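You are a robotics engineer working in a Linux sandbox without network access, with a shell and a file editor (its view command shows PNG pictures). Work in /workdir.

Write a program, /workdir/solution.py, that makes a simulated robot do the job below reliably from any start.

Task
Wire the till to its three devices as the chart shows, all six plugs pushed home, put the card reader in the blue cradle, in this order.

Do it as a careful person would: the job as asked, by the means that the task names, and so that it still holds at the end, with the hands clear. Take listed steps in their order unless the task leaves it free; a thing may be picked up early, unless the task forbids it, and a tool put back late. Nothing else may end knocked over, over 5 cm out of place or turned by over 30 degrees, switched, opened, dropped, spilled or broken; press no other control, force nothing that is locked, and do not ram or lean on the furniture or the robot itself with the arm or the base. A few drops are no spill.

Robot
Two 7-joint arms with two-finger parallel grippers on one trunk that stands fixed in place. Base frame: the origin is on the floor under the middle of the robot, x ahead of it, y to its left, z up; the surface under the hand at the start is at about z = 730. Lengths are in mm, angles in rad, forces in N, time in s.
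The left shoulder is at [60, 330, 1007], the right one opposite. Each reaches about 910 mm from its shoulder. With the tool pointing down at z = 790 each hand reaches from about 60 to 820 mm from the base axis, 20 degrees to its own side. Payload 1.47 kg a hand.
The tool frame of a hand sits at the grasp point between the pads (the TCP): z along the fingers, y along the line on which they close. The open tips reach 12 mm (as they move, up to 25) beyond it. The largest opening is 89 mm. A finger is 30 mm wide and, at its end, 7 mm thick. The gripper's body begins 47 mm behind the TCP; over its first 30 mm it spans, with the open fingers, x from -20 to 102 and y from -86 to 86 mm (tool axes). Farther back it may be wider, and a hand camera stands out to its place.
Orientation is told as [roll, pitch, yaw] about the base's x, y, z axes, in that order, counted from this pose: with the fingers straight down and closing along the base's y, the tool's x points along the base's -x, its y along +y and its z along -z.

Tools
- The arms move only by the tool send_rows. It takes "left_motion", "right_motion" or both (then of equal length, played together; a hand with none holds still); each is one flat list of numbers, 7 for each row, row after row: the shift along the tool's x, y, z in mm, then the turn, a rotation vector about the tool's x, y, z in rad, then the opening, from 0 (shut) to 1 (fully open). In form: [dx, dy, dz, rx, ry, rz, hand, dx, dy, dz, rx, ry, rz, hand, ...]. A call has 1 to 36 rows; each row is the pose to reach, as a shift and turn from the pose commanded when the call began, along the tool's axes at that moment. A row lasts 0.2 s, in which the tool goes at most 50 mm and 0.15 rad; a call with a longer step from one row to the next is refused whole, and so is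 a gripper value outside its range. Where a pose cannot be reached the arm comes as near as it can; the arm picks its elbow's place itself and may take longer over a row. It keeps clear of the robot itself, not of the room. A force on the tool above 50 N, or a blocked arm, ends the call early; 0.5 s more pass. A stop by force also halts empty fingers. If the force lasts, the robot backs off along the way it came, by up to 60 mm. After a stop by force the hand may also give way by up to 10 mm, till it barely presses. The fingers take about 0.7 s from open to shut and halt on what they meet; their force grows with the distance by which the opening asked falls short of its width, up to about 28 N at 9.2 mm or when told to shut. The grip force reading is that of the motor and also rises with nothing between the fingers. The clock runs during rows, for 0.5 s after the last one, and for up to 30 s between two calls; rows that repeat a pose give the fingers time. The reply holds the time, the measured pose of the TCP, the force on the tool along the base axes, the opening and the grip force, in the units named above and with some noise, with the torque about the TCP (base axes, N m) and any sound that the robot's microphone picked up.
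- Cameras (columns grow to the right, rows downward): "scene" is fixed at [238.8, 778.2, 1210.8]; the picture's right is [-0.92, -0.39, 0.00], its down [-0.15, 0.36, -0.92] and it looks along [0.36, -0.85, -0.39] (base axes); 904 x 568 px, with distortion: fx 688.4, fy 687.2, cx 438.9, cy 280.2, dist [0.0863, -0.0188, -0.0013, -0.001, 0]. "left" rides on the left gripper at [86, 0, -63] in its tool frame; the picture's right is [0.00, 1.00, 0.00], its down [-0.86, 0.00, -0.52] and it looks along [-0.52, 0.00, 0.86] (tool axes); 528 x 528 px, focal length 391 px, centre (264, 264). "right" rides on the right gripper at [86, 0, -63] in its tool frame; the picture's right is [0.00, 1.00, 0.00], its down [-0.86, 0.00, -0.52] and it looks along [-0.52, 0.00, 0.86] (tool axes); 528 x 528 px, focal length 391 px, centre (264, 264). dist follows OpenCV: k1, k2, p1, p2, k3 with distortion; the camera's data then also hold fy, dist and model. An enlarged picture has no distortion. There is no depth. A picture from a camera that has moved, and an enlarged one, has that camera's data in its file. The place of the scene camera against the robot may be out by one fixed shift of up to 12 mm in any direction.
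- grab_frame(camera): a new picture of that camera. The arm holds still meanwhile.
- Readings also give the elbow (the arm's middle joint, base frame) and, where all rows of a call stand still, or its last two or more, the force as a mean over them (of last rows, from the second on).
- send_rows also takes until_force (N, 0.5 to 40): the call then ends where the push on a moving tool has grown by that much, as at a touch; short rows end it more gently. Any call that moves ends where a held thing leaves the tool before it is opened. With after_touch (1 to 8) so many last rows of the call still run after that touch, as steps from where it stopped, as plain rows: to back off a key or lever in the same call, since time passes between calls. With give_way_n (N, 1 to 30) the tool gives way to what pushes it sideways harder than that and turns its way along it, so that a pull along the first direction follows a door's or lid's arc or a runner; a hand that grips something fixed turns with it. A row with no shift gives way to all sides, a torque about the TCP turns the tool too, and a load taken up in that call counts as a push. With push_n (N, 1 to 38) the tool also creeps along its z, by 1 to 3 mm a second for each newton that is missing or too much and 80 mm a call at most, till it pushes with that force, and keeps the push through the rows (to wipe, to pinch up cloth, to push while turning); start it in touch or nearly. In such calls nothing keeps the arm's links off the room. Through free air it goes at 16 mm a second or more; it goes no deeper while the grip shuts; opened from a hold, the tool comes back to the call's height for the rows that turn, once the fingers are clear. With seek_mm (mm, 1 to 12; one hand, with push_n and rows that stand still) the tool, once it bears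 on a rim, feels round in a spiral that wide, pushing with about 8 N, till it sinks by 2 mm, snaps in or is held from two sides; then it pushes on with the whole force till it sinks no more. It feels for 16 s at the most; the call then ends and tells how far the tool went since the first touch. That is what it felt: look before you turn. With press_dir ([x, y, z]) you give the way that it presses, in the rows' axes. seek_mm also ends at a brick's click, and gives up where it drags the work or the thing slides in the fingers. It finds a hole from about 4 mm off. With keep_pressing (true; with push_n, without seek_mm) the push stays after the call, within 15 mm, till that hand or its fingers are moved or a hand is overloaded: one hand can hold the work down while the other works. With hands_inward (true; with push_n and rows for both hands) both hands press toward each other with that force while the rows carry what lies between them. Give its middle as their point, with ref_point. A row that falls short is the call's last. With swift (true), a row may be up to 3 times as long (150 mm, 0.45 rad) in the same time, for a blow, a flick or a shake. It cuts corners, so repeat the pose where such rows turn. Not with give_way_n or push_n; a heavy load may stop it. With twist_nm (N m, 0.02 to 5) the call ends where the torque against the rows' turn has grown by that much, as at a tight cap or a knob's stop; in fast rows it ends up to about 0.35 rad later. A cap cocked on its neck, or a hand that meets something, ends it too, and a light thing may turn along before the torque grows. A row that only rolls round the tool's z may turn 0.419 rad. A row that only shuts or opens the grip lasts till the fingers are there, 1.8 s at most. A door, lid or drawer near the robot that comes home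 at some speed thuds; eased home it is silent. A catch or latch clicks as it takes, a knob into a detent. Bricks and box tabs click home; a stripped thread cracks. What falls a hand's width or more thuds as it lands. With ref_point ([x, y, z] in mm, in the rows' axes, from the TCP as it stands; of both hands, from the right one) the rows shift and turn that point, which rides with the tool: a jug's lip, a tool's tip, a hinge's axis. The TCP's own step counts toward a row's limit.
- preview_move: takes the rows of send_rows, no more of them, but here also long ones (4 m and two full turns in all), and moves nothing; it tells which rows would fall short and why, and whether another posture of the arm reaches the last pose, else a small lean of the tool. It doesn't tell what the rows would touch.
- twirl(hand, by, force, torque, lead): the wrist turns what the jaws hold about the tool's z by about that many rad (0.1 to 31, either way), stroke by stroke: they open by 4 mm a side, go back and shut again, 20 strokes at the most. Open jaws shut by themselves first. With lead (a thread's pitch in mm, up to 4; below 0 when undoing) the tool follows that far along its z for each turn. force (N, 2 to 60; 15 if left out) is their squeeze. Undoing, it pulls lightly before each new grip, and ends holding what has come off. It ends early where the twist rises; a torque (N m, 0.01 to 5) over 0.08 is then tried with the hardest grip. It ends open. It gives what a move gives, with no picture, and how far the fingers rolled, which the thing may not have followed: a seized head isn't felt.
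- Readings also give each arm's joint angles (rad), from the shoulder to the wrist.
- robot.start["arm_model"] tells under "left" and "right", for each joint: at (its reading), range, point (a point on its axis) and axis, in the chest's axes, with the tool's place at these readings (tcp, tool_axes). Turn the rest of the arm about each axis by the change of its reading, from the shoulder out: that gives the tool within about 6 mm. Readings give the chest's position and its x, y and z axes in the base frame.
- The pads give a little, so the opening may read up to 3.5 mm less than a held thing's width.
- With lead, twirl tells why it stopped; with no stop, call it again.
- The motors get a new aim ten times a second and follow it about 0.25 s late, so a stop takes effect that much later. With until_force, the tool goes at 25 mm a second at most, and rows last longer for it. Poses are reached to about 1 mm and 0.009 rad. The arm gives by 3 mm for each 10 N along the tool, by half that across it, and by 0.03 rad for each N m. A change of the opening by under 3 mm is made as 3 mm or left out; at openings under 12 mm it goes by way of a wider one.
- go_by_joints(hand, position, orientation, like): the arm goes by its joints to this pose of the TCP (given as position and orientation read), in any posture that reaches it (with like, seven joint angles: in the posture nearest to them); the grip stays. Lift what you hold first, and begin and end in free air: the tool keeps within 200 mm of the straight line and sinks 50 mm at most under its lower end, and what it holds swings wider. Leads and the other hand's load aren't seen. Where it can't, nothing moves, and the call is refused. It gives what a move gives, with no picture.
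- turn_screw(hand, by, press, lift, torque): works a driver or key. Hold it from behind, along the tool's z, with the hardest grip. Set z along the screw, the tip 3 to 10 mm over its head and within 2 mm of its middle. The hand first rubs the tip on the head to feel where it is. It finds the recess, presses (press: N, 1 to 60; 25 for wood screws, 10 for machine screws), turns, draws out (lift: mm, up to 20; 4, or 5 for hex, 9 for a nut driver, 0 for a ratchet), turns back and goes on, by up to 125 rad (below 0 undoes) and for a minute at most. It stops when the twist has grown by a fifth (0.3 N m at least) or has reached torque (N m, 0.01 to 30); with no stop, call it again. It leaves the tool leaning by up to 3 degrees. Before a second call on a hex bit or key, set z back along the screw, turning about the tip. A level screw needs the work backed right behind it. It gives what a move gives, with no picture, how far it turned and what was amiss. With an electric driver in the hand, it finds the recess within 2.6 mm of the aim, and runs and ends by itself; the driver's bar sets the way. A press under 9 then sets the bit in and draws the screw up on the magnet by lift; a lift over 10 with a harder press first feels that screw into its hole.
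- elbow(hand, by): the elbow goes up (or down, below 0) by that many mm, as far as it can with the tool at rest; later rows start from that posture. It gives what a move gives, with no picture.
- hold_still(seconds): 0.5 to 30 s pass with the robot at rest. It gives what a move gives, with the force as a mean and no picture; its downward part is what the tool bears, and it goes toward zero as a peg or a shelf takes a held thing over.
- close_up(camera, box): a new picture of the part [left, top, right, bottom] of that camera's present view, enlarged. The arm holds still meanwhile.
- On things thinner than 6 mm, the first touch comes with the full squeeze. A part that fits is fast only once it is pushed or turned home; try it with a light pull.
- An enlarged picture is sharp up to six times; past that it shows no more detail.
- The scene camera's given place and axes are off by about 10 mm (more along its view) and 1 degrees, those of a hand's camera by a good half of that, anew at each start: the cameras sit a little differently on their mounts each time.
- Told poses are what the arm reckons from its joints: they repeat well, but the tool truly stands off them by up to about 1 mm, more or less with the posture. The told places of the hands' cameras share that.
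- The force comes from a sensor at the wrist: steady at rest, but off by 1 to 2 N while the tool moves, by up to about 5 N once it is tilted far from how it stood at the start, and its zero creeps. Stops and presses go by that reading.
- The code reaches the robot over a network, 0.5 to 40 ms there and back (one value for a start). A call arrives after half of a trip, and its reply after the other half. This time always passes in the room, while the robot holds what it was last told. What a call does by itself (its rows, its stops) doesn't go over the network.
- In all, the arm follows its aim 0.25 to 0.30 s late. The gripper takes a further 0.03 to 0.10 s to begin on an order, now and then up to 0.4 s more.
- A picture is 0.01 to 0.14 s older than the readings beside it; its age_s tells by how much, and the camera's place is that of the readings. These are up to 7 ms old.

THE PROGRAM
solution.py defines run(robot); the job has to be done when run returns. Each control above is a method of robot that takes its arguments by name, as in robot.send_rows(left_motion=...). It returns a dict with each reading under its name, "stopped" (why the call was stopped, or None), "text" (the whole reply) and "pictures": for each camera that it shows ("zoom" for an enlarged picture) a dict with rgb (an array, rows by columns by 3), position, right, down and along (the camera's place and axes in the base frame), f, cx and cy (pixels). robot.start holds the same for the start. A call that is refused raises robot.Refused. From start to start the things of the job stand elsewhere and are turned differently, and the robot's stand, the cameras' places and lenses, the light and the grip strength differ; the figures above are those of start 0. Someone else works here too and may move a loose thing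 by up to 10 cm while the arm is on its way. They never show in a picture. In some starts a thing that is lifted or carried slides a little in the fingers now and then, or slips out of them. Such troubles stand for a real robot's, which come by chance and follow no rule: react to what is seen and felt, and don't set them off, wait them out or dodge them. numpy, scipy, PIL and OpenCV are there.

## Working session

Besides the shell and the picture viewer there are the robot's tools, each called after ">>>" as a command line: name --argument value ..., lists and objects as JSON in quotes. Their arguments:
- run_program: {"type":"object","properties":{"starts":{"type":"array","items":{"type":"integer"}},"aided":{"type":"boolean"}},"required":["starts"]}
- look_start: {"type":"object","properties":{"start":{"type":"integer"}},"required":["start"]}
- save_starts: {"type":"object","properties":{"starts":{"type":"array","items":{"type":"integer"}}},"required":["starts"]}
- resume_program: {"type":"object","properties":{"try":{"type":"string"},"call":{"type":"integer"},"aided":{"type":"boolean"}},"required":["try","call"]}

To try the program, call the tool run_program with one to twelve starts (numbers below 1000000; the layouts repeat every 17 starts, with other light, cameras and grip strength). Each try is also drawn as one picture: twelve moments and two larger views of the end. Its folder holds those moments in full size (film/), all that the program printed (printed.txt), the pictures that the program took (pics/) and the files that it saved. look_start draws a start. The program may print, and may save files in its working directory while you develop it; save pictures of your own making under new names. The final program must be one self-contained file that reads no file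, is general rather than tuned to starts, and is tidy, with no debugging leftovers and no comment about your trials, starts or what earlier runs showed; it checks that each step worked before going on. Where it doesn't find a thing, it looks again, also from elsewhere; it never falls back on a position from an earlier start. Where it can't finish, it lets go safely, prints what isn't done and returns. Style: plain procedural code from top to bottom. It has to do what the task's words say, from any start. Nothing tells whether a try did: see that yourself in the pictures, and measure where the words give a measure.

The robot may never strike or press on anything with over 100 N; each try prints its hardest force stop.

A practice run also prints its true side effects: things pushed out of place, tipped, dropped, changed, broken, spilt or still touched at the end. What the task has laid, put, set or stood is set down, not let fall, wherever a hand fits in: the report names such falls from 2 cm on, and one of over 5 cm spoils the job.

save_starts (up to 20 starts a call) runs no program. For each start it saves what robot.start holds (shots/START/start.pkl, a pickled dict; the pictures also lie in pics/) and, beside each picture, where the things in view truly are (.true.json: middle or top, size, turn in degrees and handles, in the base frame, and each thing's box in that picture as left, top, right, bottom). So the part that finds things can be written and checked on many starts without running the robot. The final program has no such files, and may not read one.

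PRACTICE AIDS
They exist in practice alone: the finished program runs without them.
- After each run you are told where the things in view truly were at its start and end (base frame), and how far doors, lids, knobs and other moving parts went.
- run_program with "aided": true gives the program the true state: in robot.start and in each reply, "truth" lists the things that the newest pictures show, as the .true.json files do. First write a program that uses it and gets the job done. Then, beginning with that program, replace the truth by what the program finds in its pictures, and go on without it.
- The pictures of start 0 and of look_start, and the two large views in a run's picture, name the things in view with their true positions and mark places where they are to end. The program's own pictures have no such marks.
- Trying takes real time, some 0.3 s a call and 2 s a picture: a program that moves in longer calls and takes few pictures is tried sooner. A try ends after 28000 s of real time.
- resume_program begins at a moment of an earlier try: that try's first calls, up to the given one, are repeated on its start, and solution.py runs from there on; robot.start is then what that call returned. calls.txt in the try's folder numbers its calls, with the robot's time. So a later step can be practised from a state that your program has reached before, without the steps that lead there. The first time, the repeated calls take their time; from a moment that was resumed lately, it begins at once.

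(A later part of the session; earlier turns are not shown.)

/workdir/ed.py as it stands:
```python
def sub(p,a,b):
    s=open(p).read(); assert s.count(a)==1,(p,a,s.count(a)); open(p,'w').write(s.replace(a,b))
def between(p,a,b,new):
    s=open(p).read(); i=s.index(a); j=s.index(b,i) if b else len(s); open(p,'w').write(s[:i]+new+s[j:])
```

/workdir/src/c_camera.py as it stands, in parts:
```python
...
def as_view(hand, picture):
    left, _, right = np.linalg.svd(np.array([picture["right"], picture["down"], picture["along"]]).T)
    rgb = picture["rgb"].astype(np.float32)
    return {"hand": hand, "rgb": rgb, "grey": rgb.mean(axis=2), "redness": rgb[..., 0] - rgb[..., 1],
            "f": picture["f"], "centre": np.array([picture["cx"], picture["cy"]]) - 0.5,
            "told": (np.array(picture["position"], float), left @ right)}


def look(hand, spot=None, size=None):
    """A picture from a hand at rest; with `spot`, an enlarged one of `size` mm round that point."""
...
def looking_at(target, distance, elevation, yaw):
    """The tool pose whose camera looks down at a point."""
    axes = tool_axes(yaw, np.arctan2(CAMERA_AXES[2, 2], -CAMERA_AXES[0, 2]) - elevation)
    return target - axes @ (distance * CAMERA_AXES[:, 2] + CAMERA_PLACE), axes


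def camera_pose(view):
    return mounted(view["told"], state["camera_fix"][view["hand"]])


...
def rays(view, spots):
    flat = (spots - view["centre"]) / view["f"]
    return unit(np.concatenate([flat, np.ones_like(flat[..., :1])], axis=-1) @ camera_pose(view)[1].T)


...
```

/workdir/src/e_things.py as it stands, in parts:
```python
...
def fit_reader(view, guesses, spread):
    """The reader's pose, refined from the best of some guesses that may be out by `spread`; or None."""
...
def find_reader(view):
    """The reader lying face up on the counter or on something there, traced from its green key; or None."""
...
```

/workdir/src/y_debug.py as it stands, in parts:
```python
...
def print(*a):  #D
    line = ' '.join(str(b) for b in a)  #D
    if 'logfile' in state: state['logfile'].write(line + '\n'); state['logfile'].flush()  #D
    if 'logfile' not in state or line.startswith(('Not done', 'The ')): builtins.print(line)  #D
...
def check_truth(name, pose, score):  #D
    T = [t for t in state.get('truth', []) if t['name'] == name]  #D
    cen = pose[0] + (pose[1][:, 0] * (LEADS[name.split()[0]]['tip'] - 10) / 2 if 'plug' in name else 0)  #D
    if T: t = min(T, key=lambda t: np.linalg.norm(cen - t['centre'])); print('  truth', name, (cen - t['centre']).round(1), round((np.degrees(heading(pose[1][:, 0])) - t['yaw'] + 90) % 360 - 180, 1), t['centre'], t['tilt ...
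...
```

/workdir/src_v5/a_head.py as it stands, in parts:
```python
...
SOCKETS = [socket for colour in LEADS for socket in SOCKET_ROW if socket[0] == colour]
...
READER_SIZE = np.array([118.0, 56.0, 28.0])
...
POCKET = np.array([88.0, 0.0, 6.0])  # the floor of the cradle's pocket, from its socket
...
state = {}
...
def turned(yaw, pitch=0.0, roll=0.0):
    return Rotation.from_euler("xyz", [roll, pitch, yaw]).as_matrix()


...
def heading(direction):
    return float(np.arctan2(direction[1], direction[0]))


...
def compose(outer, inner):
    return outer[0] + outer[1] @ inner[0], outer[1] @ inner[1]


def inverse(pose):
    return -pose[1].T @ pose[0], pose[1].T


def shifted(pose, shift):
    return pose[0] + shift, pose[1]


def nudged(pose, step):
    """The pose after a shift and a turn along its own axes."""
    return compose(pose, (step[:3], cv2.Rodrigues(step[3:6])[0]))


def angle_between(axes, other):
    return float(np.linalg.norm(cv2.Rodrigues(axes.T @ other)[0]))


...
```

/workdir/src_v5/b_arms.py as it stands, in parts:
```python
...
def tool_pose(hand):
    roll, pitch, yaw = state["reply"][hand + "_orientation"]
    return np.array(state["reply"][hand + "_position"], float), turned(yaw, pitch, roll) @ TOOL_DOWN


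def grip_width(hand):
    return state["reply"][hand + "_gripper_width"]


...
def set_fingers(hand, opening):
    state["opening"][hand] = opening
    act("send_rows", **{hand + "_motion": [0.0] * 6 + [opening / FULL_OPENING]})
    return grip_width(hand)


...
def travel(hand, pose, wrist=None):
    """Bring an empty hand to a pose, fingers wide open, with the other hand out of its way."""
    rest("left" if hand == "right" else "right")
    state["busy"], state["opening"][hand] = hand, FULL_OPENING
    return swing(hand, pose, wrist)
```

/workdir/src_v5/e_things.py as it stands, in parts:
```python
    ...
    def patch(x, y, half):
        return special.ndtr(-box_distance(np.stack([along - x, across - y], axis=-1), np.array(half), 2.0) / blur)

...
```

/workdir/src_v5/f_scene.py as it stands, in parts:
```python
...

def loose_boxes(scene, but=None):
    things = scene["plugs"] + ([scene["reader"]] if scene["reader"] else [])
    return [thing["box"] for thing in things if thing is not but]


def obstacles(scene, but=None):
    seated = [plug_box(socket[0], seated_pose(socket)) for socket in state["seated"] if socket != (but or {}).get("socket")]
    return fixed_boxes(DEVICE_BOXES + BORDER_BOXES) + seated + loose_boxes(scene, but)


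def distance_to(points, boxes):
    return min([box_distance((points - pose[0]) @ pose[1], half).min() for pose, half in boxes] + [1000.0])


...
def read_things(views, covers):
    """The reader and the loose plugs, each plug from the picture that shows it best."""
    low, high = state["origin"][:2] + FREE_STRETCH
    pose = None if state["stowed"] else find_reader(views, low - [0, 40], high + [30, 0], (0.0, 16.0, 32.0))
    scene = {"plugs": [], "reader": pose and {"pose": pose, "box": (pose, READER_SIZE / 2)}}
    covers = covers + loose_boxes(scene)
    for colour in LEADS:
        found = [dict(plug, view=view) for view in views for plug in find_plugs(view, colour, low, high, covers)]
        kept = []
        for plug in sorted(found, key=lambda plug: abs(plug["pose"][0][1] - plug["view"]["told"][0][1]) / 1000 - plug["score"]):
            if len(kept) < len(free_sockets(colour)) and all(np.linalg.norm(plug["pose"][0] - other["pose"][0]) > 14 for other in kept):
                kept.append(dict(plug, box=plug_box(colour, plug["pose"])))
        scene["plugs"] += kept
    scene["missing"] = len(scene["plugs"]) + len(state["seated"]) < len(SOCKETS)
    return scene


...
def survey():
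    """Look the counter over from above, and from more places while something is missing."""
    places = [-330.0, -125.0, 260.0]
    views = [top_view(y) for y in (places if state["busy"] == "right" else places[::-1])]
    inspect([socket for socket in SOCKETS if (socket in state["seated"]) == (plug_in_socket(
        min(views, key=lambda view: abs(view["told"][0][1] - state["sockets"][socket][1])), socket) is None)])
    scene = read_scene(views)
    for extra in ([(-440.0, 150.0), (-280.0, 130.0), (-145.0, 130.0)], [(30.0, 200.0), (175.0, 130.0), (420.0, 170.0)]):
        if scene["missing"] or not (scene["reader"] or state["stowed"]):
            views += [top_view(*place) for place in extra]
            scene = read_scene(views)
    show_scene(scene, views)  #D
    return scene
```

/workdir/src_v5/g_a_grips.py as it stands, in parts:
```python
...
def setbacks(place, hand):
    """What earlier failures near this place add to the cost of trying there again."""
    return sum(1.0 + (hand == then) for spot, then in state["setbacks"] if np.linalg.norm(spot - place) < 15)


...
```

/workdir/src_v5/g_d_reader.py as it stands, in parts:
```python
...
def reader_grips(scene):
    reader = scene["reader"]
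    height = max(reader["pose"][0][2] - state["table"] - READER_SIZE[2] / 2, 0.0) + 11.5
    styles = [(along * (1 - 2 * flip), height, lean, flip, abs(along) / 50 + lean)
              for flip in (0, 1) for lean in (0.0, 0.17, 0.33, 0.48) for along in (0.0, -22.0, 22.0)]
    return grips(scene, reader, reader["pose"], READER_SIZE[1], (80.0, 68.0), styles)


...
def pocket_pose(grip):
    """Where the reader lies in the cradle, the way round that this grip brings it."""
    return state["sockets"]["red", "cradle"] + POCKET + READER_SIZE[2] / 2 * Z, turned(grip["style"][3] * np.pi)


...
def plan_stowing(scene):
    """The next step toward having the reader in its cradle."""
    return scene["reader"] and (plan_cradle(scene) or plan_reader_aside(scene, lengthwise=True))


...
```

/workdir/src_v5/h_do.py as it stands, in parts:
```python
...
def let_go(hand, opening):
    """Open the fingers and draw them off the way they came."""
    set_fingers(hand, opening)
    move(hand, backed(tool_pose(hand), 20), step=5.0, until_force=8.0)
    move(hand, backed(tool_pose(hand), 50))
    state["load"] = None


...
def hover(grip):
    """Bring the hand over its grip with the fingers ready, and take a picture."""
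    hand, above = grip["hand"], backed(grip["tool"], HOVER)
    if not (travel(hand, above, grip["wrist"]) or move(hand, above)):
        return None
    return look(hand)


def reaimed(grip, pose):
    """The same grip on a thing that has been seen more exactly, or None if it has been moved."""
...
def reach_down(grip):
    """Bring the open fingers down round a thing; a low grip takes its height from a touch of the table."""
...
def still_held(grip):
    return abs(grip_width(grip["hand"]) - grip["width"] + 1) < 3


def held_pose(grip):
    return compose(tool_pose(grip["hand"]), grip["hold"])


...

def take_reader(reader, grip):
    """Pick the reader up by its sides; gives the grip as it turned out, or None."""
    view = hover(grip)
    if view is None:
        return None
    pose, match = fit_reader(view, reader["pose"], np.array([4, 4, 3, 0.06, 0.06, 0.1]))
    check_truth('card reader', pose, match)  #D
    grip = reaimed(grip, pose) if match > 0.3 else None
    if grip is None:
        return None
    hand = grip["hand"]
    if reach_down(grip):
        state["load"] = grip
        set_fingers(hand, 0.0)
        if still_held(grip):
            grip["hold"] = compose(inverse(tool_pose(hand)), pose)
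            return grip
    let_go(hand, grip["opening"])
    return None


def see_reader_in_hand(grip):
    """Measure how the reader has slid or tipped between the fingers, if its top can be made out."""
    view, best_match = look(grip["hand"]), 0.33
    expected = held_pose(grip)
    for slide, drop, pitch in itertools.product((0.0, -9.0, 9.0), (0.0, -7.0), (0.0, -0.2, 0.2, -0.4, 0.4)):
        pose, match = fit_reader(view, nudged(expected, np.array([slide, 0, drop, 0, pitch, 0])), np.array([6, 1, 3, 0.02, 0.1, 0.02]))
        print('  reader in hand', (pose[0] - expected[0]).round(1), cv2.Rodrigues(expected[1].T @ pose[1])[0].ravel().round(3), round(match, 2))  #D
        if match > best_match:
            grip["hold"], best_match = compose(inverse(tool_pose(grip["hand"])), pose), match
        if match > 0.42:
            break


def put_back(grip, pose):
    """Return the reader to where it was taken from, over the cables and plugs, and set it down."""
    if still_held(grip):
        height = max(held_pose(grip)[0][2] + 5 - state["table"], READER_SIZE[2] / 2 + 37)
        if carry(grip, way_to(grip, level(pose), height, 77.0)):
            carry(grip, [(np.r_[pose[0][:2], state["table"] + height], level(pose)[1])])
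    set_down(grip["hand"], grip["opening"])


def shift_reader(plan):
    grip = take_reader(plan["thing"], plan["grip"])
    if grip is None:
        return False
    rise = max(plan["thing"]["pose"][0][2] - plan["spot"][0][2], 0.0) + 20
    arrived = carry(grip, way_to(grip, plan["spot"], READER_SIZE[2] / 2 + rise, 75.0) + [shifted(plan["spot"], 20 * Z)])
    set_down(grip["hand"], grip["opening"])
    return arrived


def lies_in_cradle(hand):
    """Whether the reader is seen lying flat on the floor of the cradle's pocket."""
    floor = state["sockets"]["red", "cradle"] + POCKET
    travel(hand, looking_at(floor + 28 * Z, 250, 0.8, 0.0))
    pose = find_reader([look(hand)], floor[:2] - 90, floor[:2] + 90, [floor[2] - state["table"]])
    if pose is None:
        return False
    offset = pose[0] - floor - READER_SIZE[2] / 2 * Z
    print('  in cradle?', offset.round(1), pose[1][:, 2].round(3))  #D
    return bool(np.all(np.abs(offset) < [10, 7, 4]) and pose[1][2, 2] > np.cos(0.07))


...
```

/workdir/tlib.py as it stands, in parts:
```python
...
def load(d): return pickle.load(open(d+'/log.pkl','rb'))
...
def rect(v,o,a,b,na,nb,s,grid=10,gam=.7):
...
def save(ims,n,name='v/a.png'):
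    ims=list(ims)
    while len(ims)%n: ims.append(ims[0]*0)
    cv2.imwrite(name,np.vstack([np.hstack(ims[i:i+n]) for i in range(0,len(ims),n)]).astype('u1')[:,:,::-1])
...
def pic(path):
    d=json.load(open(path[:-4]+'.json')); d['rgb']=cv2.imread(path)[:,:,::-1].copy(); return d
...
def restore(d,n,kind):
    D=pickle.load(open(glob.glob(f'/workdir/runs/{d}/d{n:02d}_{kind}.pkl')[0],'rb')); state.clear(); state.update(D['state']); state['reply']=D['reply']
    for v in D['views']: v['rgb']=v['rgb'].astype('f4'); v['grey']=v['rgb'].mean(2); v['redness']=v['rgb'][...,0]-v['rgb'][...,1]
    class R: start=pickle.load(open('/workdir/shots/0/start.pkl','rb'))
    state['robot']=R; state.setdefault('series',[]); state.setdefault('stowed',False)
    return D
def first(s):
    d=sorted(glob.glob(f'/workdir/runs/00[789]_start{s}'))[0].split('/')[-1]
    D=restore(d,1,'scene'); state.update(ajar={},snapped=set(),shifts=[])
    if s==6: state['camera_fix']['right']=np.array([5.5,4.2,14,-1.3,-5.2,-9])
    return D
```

```bash
cd /workdir && cat > e1.py <<'EOF'
from ed import *
f='src/f_scene.py'; h='src/h_do.py'
sub(f,'''    pose = None if state["stowed"] else find_reader(views, low - [0, 40], high + [30, 0], (0.0, 16.0, 32.0))
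''','''    sightings = [(pose, abs(pose[0][1] - view["told"][0][1])) for view in views if (pose := find_reader(view))]
    pose = min(sightings, key=lambda sighting: sighting[1], default=[None])[0]
    if pose and np.linalg.norm(pose[0] - pocket_middle()) > 25:
        state["stowed"] = False
''')
sub(f,'''def loose_boxes(''','''def pocket_middle():
    return state["sockets"]["red", "cradle"] + POCKET + READER_SIZE[2] / 2 * Z


def loose_boxes(''')
sub(f,'(-440.0, 150.0)','(-480.0, 150.0)')
sub('src/g_d_reader.py','''state["sockets"]["red", "cradle"] + POCKET + READER_SIZE[2] / 2 * Z, turned(''','''pocket_middle(), turned(''')
sub(h,'''    return abs(grip_width(grip["hand"]) - grip["width"] + 1) < 3
''','''    return -4 < grip_width(grip["hand"]) - grip["width"] < 0.11 * grip["width"]
''')
between(h,'def take_reader','def put_back','''def see_reader_in_hand(grip):
    """Measure how the reader lies between the fingers; gives how far it has slid, or None if it is not made out."""
    expected = held_pose(grip)
    guesses = [nudged(expected, np.array([slide, 0, drop, 0, pitch, 0])) for slide in np.arange(-60.0, 61.0, 4.0)
               for drop in np.arange(-12.0, 7.0, 2.0) for pitch in np.arange(-0.45, 0.46, 0.075)]
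    pose = fit_reader(look(grip["hand"]), guesses, np.array([6, 1, 3, 0.02, 0.1, 0.02]))
    if pose is None:
        return None
    print('  reader in hand', (pose[0] - expected[0]).round(1), cv2.Rodrigues(expected[1].T @ pose[1])[0].ravel().round(3))  #D
    slide = np.linalg.norm(pose[0] - expected[0])
    if slide > 3.5 or angle_between(pose[1], expected[1]) > 0.04:
        grip["hold"] = compose(inverse(tool_pose(grip["hand"])), pose)
    return slide


def take_reader(reader, grip):
    """Pick the reader up by its sides, if it still lies as it was seen; gives the grip as it turned out, or None."""
    view = hover(grip)
    if view is None:
        return None
    guesses = [shifted(reader["pose"], np.array(shift)) for shift in itertools.product(np.arange(-6.0, 7.0, 2.0), repeat=3)]
    pose = fit_reader(view, guesses, np.array([4, 4, 3, 0.06, 0.06, 0.1]))
    if pose: check_truth('card reader', pose, 0)  #D
    grip = pose and reaimed(grip, pose)
    if grip is None:
        return None
    hand = grip["hand"]
    if reach_down(grip):
        state["load"] = grip
        set_fingers(hand, 0.0)
        grip["hold"] = compose(inverse(tool_pose(hand)), pose)
        if still_held(grip):
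            slide = see_reader_in_hand(grip)
            if setbacks(pose[0], hand) > 0 if slide is None else slide < 12:
                return grip
    let_go(hand, grip["opening"])
    return None


''')
between(h,'''    floor = state["sockets"]["red", "cradle"] + POCKET
''','''    print('  in cradle?\'''','''    travel(hand, looking_at(pocket_middle() + 14 * Z, 250, 0.8, 0.0))
    pose = find_reader(look(hand))
    if pose is None:
        return False
    offset = pose[0] - pocket_middle()
''')
EOF
python e1.py && ./build.sh && cat t2.py t4.py t25.py; cat mont.py
```

```text
1836 solution.py
from tlib import *
ims=[];S={}
for s in range(17):
    D=first(s); t=time.time(); print('==',s)
    sc=read_scene(D['views']); show_scene(sc,D['views']); print(round(time.time()-t,1),{c:len(v) for c,v in sc['courses'].items()})
    for so in SOCKETS:
        v=min(D['views'], key=lambda view: abs(view["told"][0][1] - state["sockets"][so][1]))
        if plug_in_socket(v,so) is not None: print('FALSE',so)
    for p in sc['plugs']: p.pop('view')
    S[s]=(sc,{k:v for k,v in state.items() if k!='robot'})
    im=np.ascontiguousarray(state['im'][60:,130:]); im=cv2.resize(im,None,fx=0.62,fy=0.62,interpolation=cv2.INTER_AREA); cv2.putText(im,str(s),(5,20),0,0.7,(255,255,255),2); ims.append(im)
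pickle.dump(S,open('scenes.pkl','wb')); save(ims,3,'m.jpg')
from tlib import *
S=pickle.load(open('scenes.pkl','rb'))
class R: start=pickle.load(open('/workdir/shots/0/start.pkl','rb'))
for s in map(int,sys.argv[1].split(',')):
    sc,st=S[s]; state.clear(); state.update(st); state['robot']=R; t=time.time(); print('==',s)
    p=plan_wiring(sc)
    print('->',p['do'].__name__,p['thing'].get('socket'),p['grip']['hand'],np.round(p['grip']['style'],2),(p['spot'][0]-state['origin']).round() if 'spot' in p else '',round(heading(p['spot'][1][:,0]),2) if 'spot' in p else '',[len(q['grips']) for q in sc['plugs']],round(time.time()-t,1))
from tlib import *
import tlib
lines=[]
tlib.print=lambda *a: lines.append(' '.join(map(str,a)))
for d in sorted(glob.glob('runs/01[12]_start*'))[int(sys.argv[1])::2]:
    d=d[5:]; fs=sorted(glob.glob(f'runs/{d}/d*_scene.pkl')); row=d; worst=0
    for f in fs[:2]+fs[5:-3:5]+fs[-3:]:
        D=restore(d,int(f.split('/')[-1][1:3]),'scene'); got=[]
        for i,v in enumerate(D['views']):
            lines.clear(); t=time.time(); p=find_reader(v); worst=max(worst,time.time()-t)
            m=max([float(l.split()[-1]) for l in lines]+[0])
            if m: got.append('%d'%(m*100)+('' if p is None or abs(p[0][2]-743)<3 else '^%d'%(p[0][2]-743)))
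        row+=' '+f.split('/')[-1][1:3]+':'+'/'.join(got)
    sys.stdout.write(row+' t%.1f\n'%worst)
import sys,glob,cv2,numpy as np
d,kind=sys.argv[1],sys.argv[2]
fs=sorted(glob.glob(f'runs/{d}/d*_{kind}.jpg'))
if len(sys.argv)>3: fs=[f for f in fs if int(f.split('/d')[-1][:2]) in map(int,sys.argv[3].split(','))]
ims=[]
for f in fs:
    im=cv2.imread(f)
    if kind=='scene': im=im[60:,60:]; im=cv2.resize(im,None,fx=0.72,fy=0.72,interpolation=cv2.INTER_AREA)
    else: im=cv2.resize(im,(400,400),interpolation=cv2.INTER_AREA)
    cv2.putText(im,f.split('/')[-1][:3],(5,20),0,0.7,(255,255,255),2); ims.append(im)
n=2 if kind=='scene' else 4
while len(ims)%n: ims.append(ims[0]*0)
cv2.imwrite('m.jpg',np.vstack([np.hstack(ims[i:i+n]) for i in range(0,len(ims),n)]))
```

```bash
cd /workdir && ls shots | tr '\n' ' '; ls shots/0 shots/0/pics; python - <<'EOF'
import json,glob
for s in range(17):
    fs=glob.glob(f'/workdir/shots/{s}/**/*scene*.true.json',recursive=True)
    if not fs: continue
    T=json.load(open(fs[0]))
    T=T if isinstance(T,list) else T.get('things',T)
    if s==0:
        for t in T: print({k:v for k,v in t.items() if k!='box'})
    print(s,[(t['name'],t.get('centre'),t.get('yaw')) for t in T if 'reader' in t['name'] or 'till' == t['name']])
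EOF
```

```text
0 1 10 11 12 13 14 15 16 2 3 4 5 6 7 8 9 shots/0:
pics
start.pkl

shots/0/pics:
000_left.json
000_left.png
000_left.true.json
000_right.json
000_right.png
000_right.true.json
000_scene.json
000_scene.png
000_scene.true.json
{'name': 'blue lead', 'centre': [467.0, 225.0, 733.0], 'corners': [[538.0, 318.0, 737.0], [455.0, 303.0, 732.0], [447.0, 154.0, 732.0], [544.0, 138.0, 737.0]], 'top_z': 738.0}
{'name': 'blue plug', 'centre': [561.0, 318.0, 737.0], 'size': [19.0, 15.0, 49.0], 'yaw': -88.0, 'tilt': 90, 'foot_top_z': [730.0, 745.0]}
{'name': 'blue plug', 'centre': [566.0, 138.0, 737.0], 'size': [19.0, 15.0, 49.0], 'yaw': -88.0, 'tilt': 90, 'foot_top_z': [730.0, 745.0]}
{'name': 'yellow lead', 'centre': [422.0, 53.0, 734.0], 'corners': [[477.0, 176.0, 739.0], [392.0, 145.0, 734.0], [428.0, -37.0, 732.0], [520.0, -40.0, 737.0]], 'top_z': 739.0}
{'name': 'yellow plug', 'centre': [501.0, 181.0, 738.0], 'size': [19.0, 15.0, 53.0], 'yaw': -79.0, 'tilt': 88, 'foot_top_z': [729.0, 747.0]}
{'name': 'yellow plug', 'centre': [544.0, -35.0, 737.0], 'size': [19.0, 15.0, 53.0], 'yaw': -79.0, 'tilt': 90, 'foot_top_z': [730.0, 745.0]}
{'name': 'red lead', 'centre': [442.0, -166.0, 733.0], 'corners': [[461.0, -92.0, 732.0], [397.0, -229.0, 732.0], [471.0, -279.0, 737.0], [547.0, -116.0, 737.0]], 'top_z': 738.0}
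{'name': 'red plug', 'centre': [568.0, -125.0, 737.0], 'size': [15.0, 15.0, 50.0], 'yaw': -115.0, 'tilt': 90, 'foot_top_z': [730.0, 745.0]}
{'name': 'red plug', 'centre': [491.0, -288.0, 737.0], 'size': [15.0, 15.0, 50.0], 'yaw': -115.0, 'tilt': 90, 'foot_top_z': [730.0, 745.0]}
{'name': 'card reader', 'centre': [613.0, -397.0, 744.0], 'size': [56.0, 118.0, 28.0], 'yaw': -63.0, 'tilt': 0, 'foot_top_z': [730.0, 758.0]}
{'name': 'blue cradle', 'top': [743.0, -165.0, 760.0], 'size': [66.0, 132.0], 'yaw': -90.0}
0 [('card reader', [613.0, -397.0, 744.0], -63.0)]
1 [('card reader', [585.0, -506.0, 744.0], 123.0)]
2 [('card reader', [579.0, -381.0, 744.0], -175.0)]
3 [('card reader', [654.0, -432.0, 744.0], 90.0)]
4 [('card reader', [563.0, -409.0, 747.0], 165.0)]
5 [('card reader', [530.0, -371.0, 744.0], -179.0)]
6 [('card reader', [594.0, -213.0, 744.0], 76.0)]
7 [('card reader', [552.0, -427.0, 744.0], 168.0)]
8 [('card reader', [545.0, -368.0, 744.0], 55.0)]
9 [('card reader', [482.0, -304.0, 744.0], 94.0)]
10 [('card reader', [599.0, -381.0, 744.0], 144.0)]
11 [('card reader', [571.0, -388.0, 747.0], -96.0)]
12 [('card reader', [502.0, -353.0, 744.0], 61.0)]
13 [('card reader', [610.0, -276.0, 744.0], 50.0)]
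14 [('card reader', [510.0, -302.0, 744.0], -12.0)]
15 [('card reader', [576.0, -293.0, 744.0], -111.0)]
16 [('card reader', [629.0, -432.0, 744.0], -89.0)]
```

```bash
cd /workdir && python mont.py 012_start54 scene && ls runs/012_start54/d*scene.jpg | tail -3; tail -30 runs/012_start54/log.txt | cut -c1-200
```

```text
runs/012_start54/d20_scene.jpg
runs/012_start54/d21_scene.jpg
runs/012_start54/d22_scene.jpg
  seated? ('blue', 'till') [ 3.48  1.15 -0.22] [-0.001  0.004 -0.008] 0.95
  seated? ('red', 'till') [ 1.5   0.21 -0.18] [0.026 0.02  0.017] 0.9
  seated? ('red', 'cradle') [ 1.42 -0.16  0.01] [-0.014  0.006 -0.006] 0.95
  seated? ('yellow', 'till') [-0.46  0.66 -0.25] [0.042 0.013 0.02 ] 0.95
  seated? ('yellow', 'scanner') [ 1.21  0.39 -0.15] [-0.004  0.008 -0.003] 0.95
reader [ 714.2 -494.   744.5] -3.14 [ 0. -0.] 0.0 0.89 0.61
  covering {'r<y': 7.8}
SCENE 3 []
  saved d21_scene real 1202
   909 r go_b [532.8, -329.2, 1050.4] [-0.002, -0.002, -0.002] F[-0.8, 0.4, 0.2] w88.9 j3,7 -1.318,-3.051   
   910 r send [532.8, -329.2, 1050.4] [-0.002, -0.002, -0.002] F[-0.7, 0.4, 0.3] w88.9 j3,7 -1.318,-3.051   
   914 r go_b [533.6, -124.7, 1050.0] [0.002, -0.002, -0.004] F[-0.5, 0.2, 0.0] w88.9 j3,7 0.175,-2.714   
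   914 r send [532.5, -123.1, 1050.3] [-0.003, 0.004, 0.007] F[-0.4, 0.3, 0.3] w88.9 j3,7 0.175,-2.717   
   918 r go_b [321.1, -519.6, 1060.3] [0.002, -0.004, -1.03] F[-0.4, 0.2, 0.4] w88.9 j3,7 -0.178,-2.644   
   919 r send [318.8, -520.2, 1060.2] [-0.002, 0.005, -1.028] F[-0.5, 0.0, 0.0] w88.9 j3,7 -0.182,-2.648   
   922 l go_b [533.2, 261.8, 1049.9] [0.002, 0.0, 0.004] F[0.1, 0.1, -0.2] w88.5 j3,7 0.101,-2.993   
   923 l send [533.1, 260.4, 1049.9] [0.003, 0.0, -0.005] F[-0.1, 0.1, -0.1] w88.5 j3,7 0.101,-3.0   
  seated? ('blue', 'printer') [ 2.75  0.84 -0.05] [0.028 0.01  0.011] 0.95
  seated? ('blue', 'till') [ 3.33  1.02 -0.21] [-0.     0.007 -0.004] 0.95
  seated? ('red', 'till') [ 1.61  0.5  -0.14] [0.031 0.014 0.026] 0.95
  seated? ('red', 'cradle') [ 1.6  -0.06  0.03] [-0.016  0.004 -0.006] 0.95
  seated? ('yellow', 'till') [-0.36  0.84 -0.26] [0.041 0.017 0.022] 0.95
  seated? ('yellow', 'scanner') [ 1.25  0.37 -0.15] [-0.003  0.009 -0.002] 0.95
reader [ 714.2 -494.   744.5] -3.14 [0. 0.] 0.0 0.9 0.61
  covering {'r<y': 8.4}
SCENE 3 []
  saved d22_scene real 1221
   928 l go_b [319.2, 520.8, 1059.7] [0.0, 0.002, 1.03] F[0.1, 0.1, 0.1] w88.9 j3,7 -0.183,-2.646   
   928 l send [320.4, 519.4, 1060.1] [-0.002, 0.0, 1.032] F[-0.1, 0.0, -0.5] w88.5 j3,7 -0.18,-2.641   
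Not done: the card reader is not in its cradle.
```

```bash
cd /workdir && cat > t30.py <<'EOF'
from tlib import *
D=restore('012_start54',21,'scene')
v=D['views'][0]; print([x['told'][0].round() for x in D['views']])
v=min(D['views'],key=lambda v:v['told'][0][1])
im=cv2.resize(v['rgb'].astype('u1'),None,fx=1.7,fy=1.7)
sc=cv2.imread('shots/3/pics/000_scene.png')[:,:,::-1]
sc=cv2.resize(sc[60:330,250:560],(im.shape[1],int(im.shape[1]*270/310)))
out=np.zeros((im.shape[0],2*im.shape[1],3),'u1'); out[:,:im.shape[1]]=im; out[:sc.shape[0],im.shape[1]:]=sc
cv2.imwrite('m.jpg',out[:,:,::-1])
EOF
python t30.py
```

```text
[array([ 447.,  261., 1113.]), array([ 447., -126., 1114.]), array([ 446., -329., 1114.])]
```

View /workdir/m.jpg

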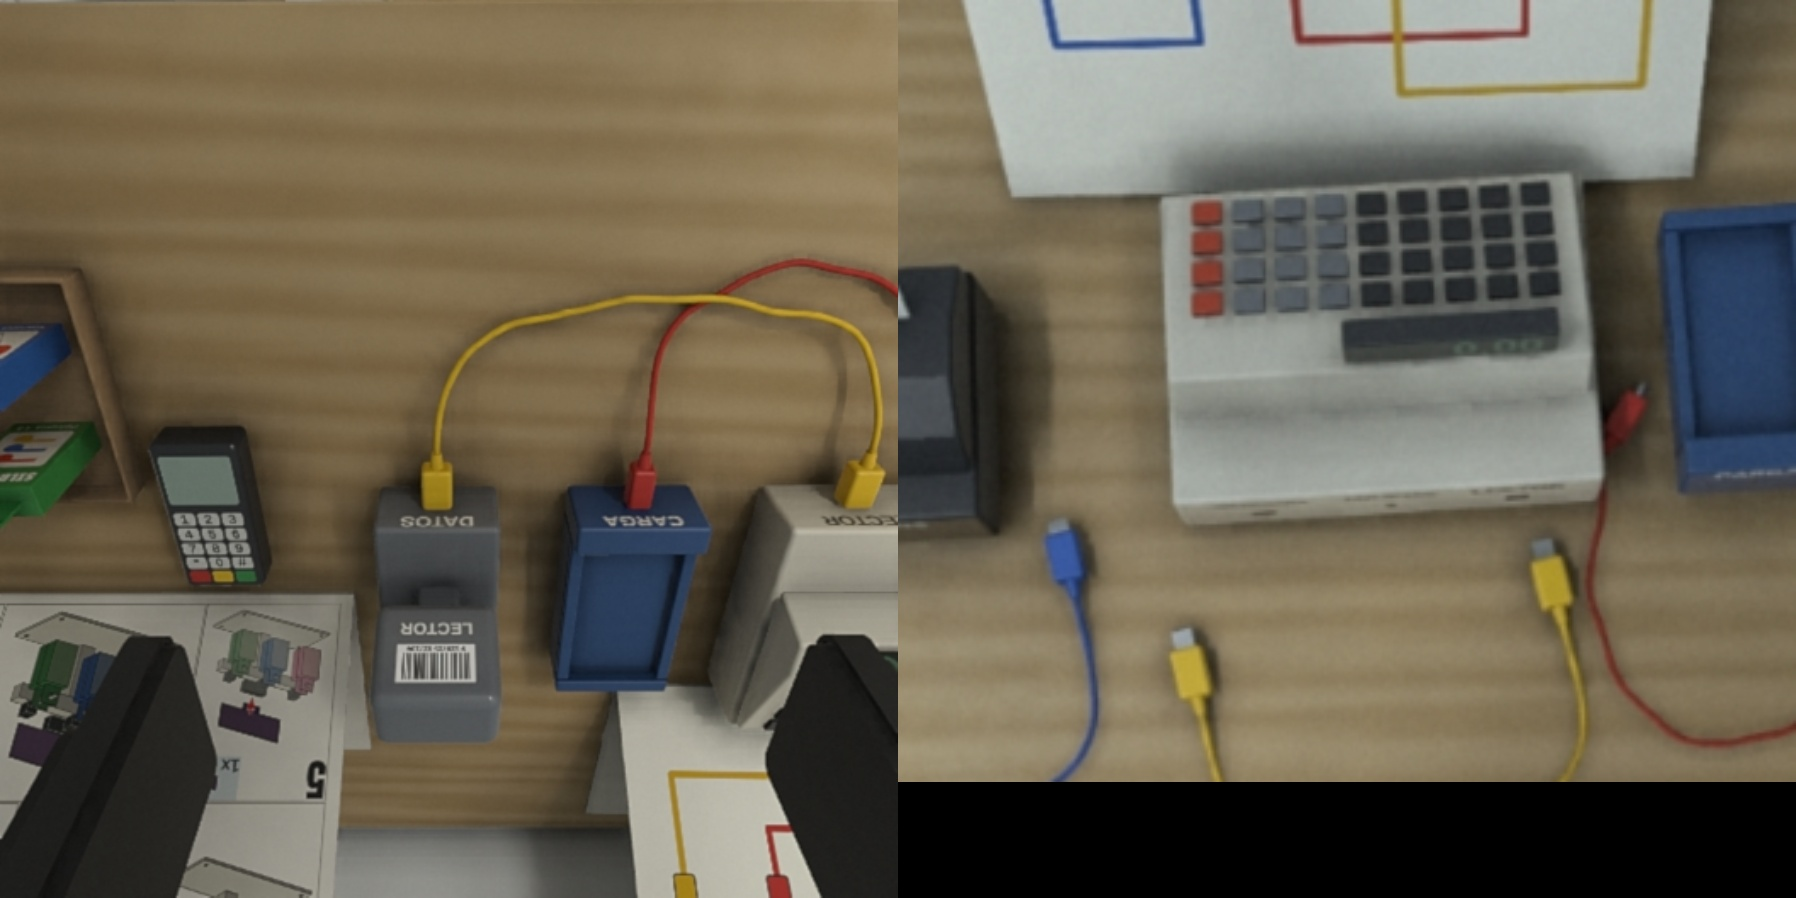

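```bash
cd /workdir && cat > t30.py <<'EOF'
from tlib import *
ims=[]
for s in (3,0,1,6,9,13):
    d=sorted(glob.glob(f'runs/00[789]_start{s}'))[0]
    f=sorted(glob.glob(d+'/pics/*_right.png'))[1]
    ims.append(cv2.imread(f)[::-1,::-1,::-1])
save(ims,3,'m.jpg')
EOF
python t30.py
```

```text
(no output)
```

View /workdir/m.jpg

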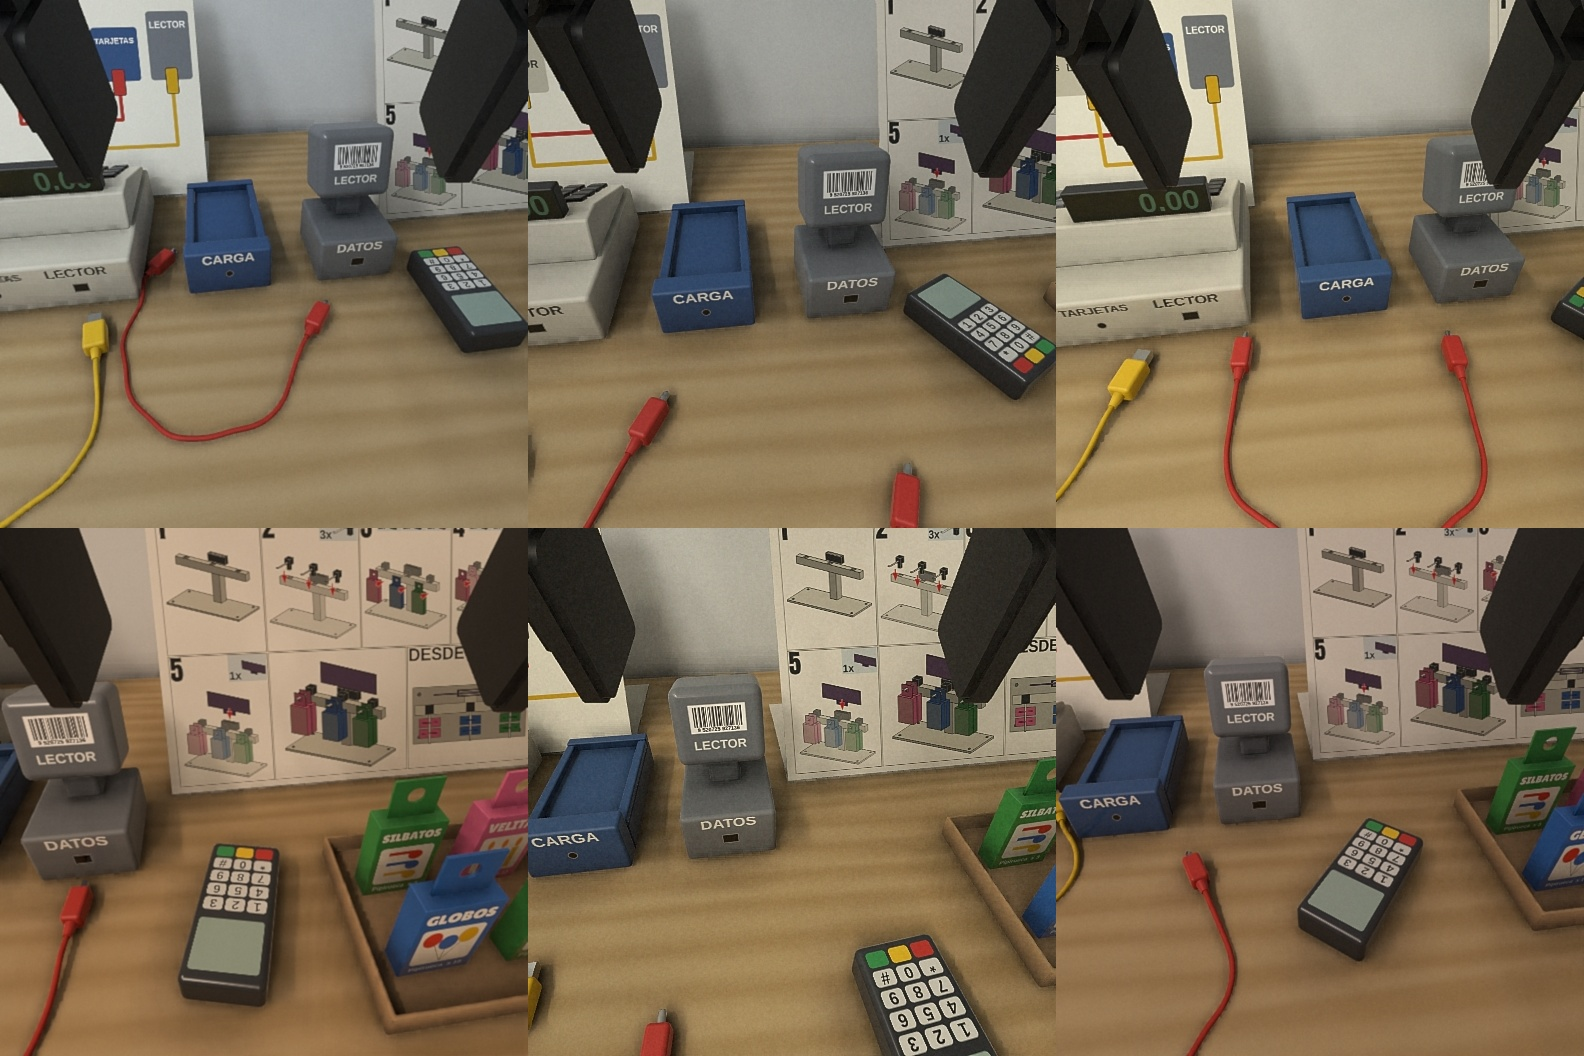

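```bash
cd /workdir && cat > t31.py <<'EOF'
from tlib import *
for s,pts in ((6,[(173,265),(146,3)]),(9,[(788-528,252),(771-528,3)]),(13,[(1313-1056,232),(1298-1056,3)])):
    d=sorted(glob.glob(f'runs/00[789]_start{s}'))[0]
    first(s)
    v=as_view('right',pic(sorted(glob.glob(d+'/pics/*_right.png'))[1]))
    r=rays(v,527-np.array(pts,float)); c=camera_pose(v)[0]
    p=c+r[0]*(state['table']-c[2])/r[0][2]; q=c+r[1]*(p[1]-c[1])/r[1][1]
    print(s,(p-state['origin']).round(),(q-state['origin']).round(),state['origin'].round())
ims=[]
for s in (6,9,13,0):
    D=first(s); v=min(D['views'],key=lambda v:v['told'][0][1])
    ims.append(rect(v,state['origin']+[0,-500,0],-Y,-X,160,220,0.8,grid=50))
save(ims,4,'m.jpg')
EOF
python t31.py
```

```text
6 [ 104. -410.    0.] [ 231. -410.  221.] [654. 249. 731.]
9 [ 104. -413.    0.] [ 212. -413.  227.] [656. 151. 729.]
13 [ 101. -412.    0.] [ 220. -412.  222.] [705. 150. 729.]
```

View /workdir/m.jpg

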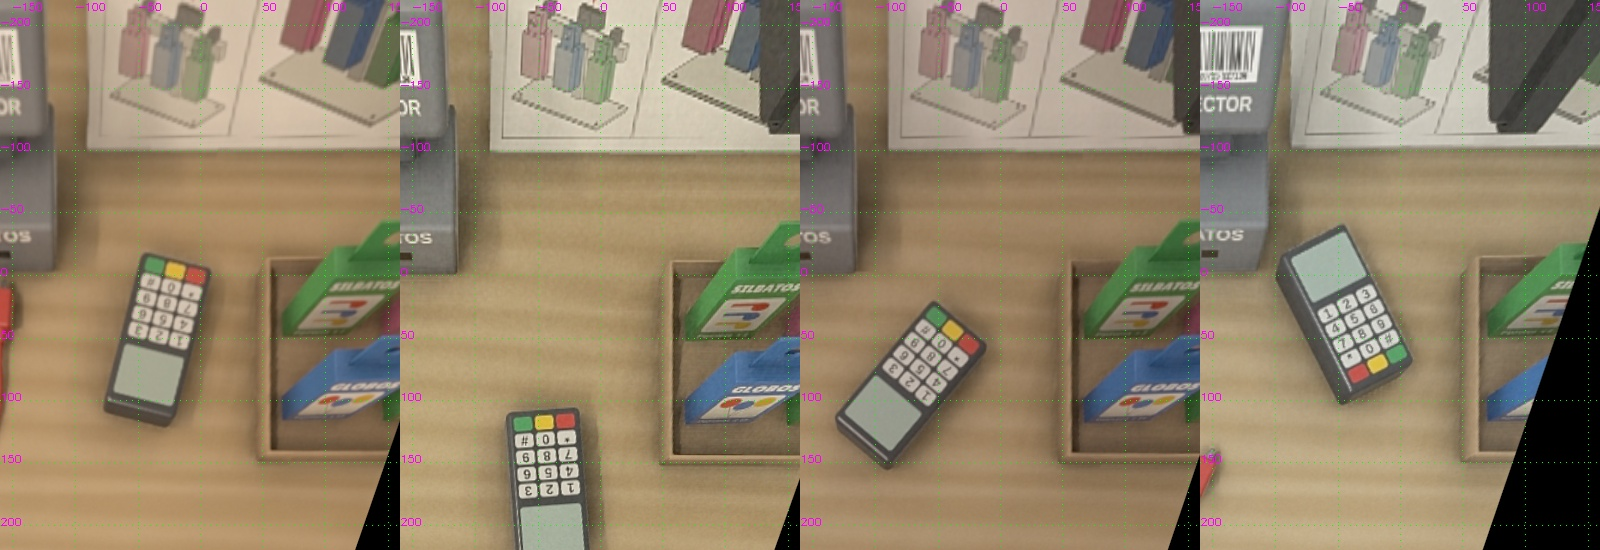

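```bash
cd /workdir && python - <<'EOF'
from ed import *
between('src/a_head.py','# The goods at both ends','FREE_STRETCH =','''# The goods at both ends of the free stretch of counter, and the boards that lean behind it.
BORDER_BOXES = [(-152, 1, -800, -544, 0, 27), (-122, -28, -800, -562, 0, 114), (-270, 200, 590, 800, 0, 70),
                (190, 330, -230, 260, 0, 270), (99, 300, -800, -408, 0, 80), (140, 300, -800, -408, 0, 330)]
''')
EOF
for d in runs/01[012]_start*; do echo -n "$d: "; grep -E "^reader |^DO (shift_reader|cradle_reader)" $d/log.txt | awk '/^DO/{printf "%s ", substr($2,1,2); next} {gsub(/[\[\]]/," "); k=sprintf("(%d,%d,%.1f)",$2,$3,$5); if (($2-x)^2+($3-y)^2>100) printf "%s ",k; x=$2;y=$3}' | cut -c1-260; echo; done 2>/dev/null | grep -v '^$'
```

```text
runs/010_start0: (614,-399,0.5) cr (740,-163,-3.1) 
runs/010_start1: (585,-505,-2.6) cr (744,-264,0.0) 
runs/010_start12: (502,-351,2.6) cr (743,-113,-3.1) 
runs/010_start2: (579,-380,-1.5) sh (580,-418,-1.6) cr (744,-164,-0.0) 
runs/010_start3: (655,-434,-3.1) cr (793,-215,-0.0) 
runs/010_start5: (531,-373,-1.6) sh (536,-421,-1.6) cr (744,-165,-0.0) 
runs/010_start7: (554,-428,-1.8) sh (559,-470,-1.6) cr (794,-214,-0.0) 
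runs/010_start9: (479,-304,-3.1) cr (738,-65,-0.0) 
runs/011_start34: (615,-400,0.4) cr (743,-166,-0.0) 
runs/011_start35: (584,-507,-2.6) cr cr (741,-265,-0.0) (769,-273,-0.0) 
runs/011_start38: (563,-408,-1.8) sh (567,-472,-1.6) (521,-388,-0.9) sh (521,-469,-0.5) cr (516,-213,0.0) cr (738,-213,-0.0) 
runs/011_start40: (593,-215,2.9) cr (742,34,3.1) (768,39,3.1) 
runs/011_start42: (543,-367,2.5) sh (549,-419,2.6) cr (741,-164,3.1) (748,-155,-0.0) 
runs/011_start44: (600,-381,-2.2) sh (638,-420,-2.2) sh sh sh sh sh sh sh sh sh sh sh sh sh sh sh sh sh sh sh sh sh sh sh sh sh sh sh sh sh sh sh sh sh sh sh 
runs/011_start45: (572,-389,-0.1) sh sh (575,-485,-0.0) cr (791,-215,-3.1) 
runs/011_start46: (500,-353,2.6) cr (739,-117,3.1) (748,-107,0.0) 
runs/011_start47: (612,-276,2.4) sh (618,-321,2.6) cr (626,-61,-3.0) (622,-56,-2.9) (622,-56,-2.9) 
runs/011_start48: (510,-302,1.4) cr (568,-116,3.1) cr cr (628,-109,-3.0) (626,-119,3.0) (628,-109,-3.0) (628,-109,-3.0) 
runs/011_start49: (577,-296,-0.4) sh (573,-389,0.0) cr (792,-116,3.1) (799,-107,-0.0) 
runs/011_start50: (629,-432,0.0) sh (629,-537,0.0) cr (792,-265,3.1) 
runs/012_start51: (613,-397,0.5) cr (739,-164,0.0) 
runs/012_start52: (585,-506,-2.6) cr (742,-265,-0.0) 
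runs/012_start54: (652,-430,-3.1) cr (714,-494,-3.1) 
runs/012_start55: (560,-405,-1.8) sh (532,-466,-2.6) (492,-420,-2.0) sh (485,-452,-2.1) cr (742,-214,0.0) 
runs/012_start56: (529,-372,-1.6) sh (535,-420,-1.6) cr (740,-166,-0.0) 
runs/012_start59: (545,-369,2.5) sh (548,-421,2.6) cr cr (625,-431,2.6) cr (740,-166,-3.1) 
runs/012_start61: (599,-381,-2.2) sh (550,-420,-2.6) cr (741,-164,-0.0) 
runs/012_start62: (570,-387,-0.1) sh (571,-484,0.0) cr (790,-213,-3.1) 
runs/012_start63: (501,-353,2.6) cr (525,-259,2.7) cr (741,-115,-3.1) 
runs/012_start64: (610,-276,2.4) sh (601,-319,2.6) cr (789,-56,3.1) (755,74,1.6) (793,-58,3.1) cr (745,67,1.4) (794,-58,3.1) cr (755,73,1.6) (794,-58,3.1) cr (753,73,1.6) (847,-63,-0.1) (790,-56,3.1) cr (748,66,1.4) (794,-57,-3.1) cr (750,65,1.4) (794,-55,-3.1) cr (749,64,1.4) 
runs/012_start65: (510,-302,1.4) sh (508,-370,1.6) cr (494,-403,-1.5) (812,30,-1.6) (842,180,0.4) (494,-404,-1.5) (746,193,1.6) (729,175,1.6) (858,-55,1.4) cr (752,23,1.6) (813,30,-1.5) (795,30,-1.5) (779,29,-1.5) (744,17,1.4) (742,195,1.7) (842,181,0.4) (749,22,1.6) (812,29,-1
runs/012_start66: (575,-294,-0.4) sh (570,-386,-0.0) cr (738,-113,3.1) (792,-374,-1.7) (811,29,-1.6) (789,-373,-1.7) (794,29,-1.5) (829,681,1.5) (739,-112,3.1) cr (810,-383,-1.6) (750,-116,-3.1) cr (808,-383,-1.6) (812,29,-1.5) (710,-110,-3.0) (730,-71,0.3) (808,-383,-1.6) (742
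```

```bash
cd /workdir && cat > t32.py <<'EOF'
from tlib import *
import tlib
tlib.print=lambda *a:None
rng=np.random.default_rng(int(sys.argv[1]))
starts=[(0,614,-399,.5),(1,585,-505,-2.6),(2,580,-418,-1.6),(3,655,-434,-3.1),(4,567,-472,-1.6),(5,536,-421,-1.6),(6,593,-215,2.9),(7,559,-470,-1.6),(8,549,-419,2.6),(9,479,-304,-3.1),(10,550,-420,-2.6),(11,575,-485,0),(12,502,-351,2.6),(13,610,-320,2.6),(14,508,-370,1.6),(15,573,-389,0),(16,629,-537,0)]
n=0; bad=[]; aside=0
for s,x,y,a in starts:
    first(s); state['seated']=set(SOCKETS); state['setbacks']=[]; state['busy']='right'
    sc={'plugs':[],'reader':None,'cables':np.zeros((196,568),bool)}
    boxes=obstacles(sc); k=0
    while k<int(sys.argv[2]):
        r=rng.uniform(50,100); th=rng.uniform(0,6.28)
        pose=np.array([x+r*np.cos(th),y+r*np.sin(th),state['table']+14]),turned(a+rng.uniform(-.7,.7))
        out=patch(pose,(-59,59),(-28,28),6.)
        if distance_to(out,boxes)<5 or (out[:,0]-state['origin'][0]).min()<-262 or ((out-state['origin'])[:,1].max()>-335): continue
        k+=1; n+=1
        sc['reader']={'pose':pose,'box':(pose,READER_SIZE/2)}
        p=plan_stowing(sc)
        if p is None: bad.append(pose); sys.stdout.write(f"{s} {(pose[0]-state['origin'])[:2].round()} {heading(pose[1][:,0]):.2f} gap {distance_to(out,boxes):.0f} grips {len(reader_grips(sc))}\n")
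        elif 'spot' in p: aside+=1
sys.stdout.write(f'{n} bad {len(bad)} aside {aside}\n')
EOF
time (python t32.py 0 8 > o0.txt & python t32.py 1 8 > o1.txt; wait); cat o0.txt o1.txt
```

```text
2 [ -11. -429.] -0.93 gap 8 grips 0
6 [-110. -495.] -3.11 gap 20 grips 0
10 [ -47. -493.] 3.02 gap 16 grips 0
11 [ -59. -491.] -0.12 gap 19 grips 0
15 [ -82. -501.] 0.03 gap 13 grips 0
136 bad 5 aside 6
16 [ -12. -493.] -0.16 gap 21 grips 0
136 bad 1 aside 5
real	1m52.980s
user	3m38.440s
sys	0m0.182s
```

```bash
cd /workdir && python - <<'EOF'
from ed import *
sub('src/g_d_reader.py','''abs(along) / 50 + lean)
              for flip in (0, 1) for lean in (0.0, 0.17, 0.33, 0.48) for along in (0.0, -22.0, 22.0)]''','''(along / 33) ** 2 + lean)
              for flip in (0, 1) for lean in (0.0, 0.17, 0.33, 0.48, 0.65) for along in (0.0, -22.0, 22.0, -44.0, 44.0)]''')
EOF
time (python t32.py 0 8 > o0.txt & python t32.py 2 8 > o1.txt; wait); cat o0.txt o1.txt
```

```text
15 [ -82. -501.] 0.03 gap 13 grips 0
136 bad 1 aside 3
8 [ -65. -500.] -3.13 gap 15 grips 0
8 [ -23. -412.] 2.51 gap 9 grips 0
13 [ -39. -499.] 3.13 gap 16 grips 0
136 bad 3 aside 6
real	3m32.627s
user	6m53.397s
sys	0m0.216s
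```

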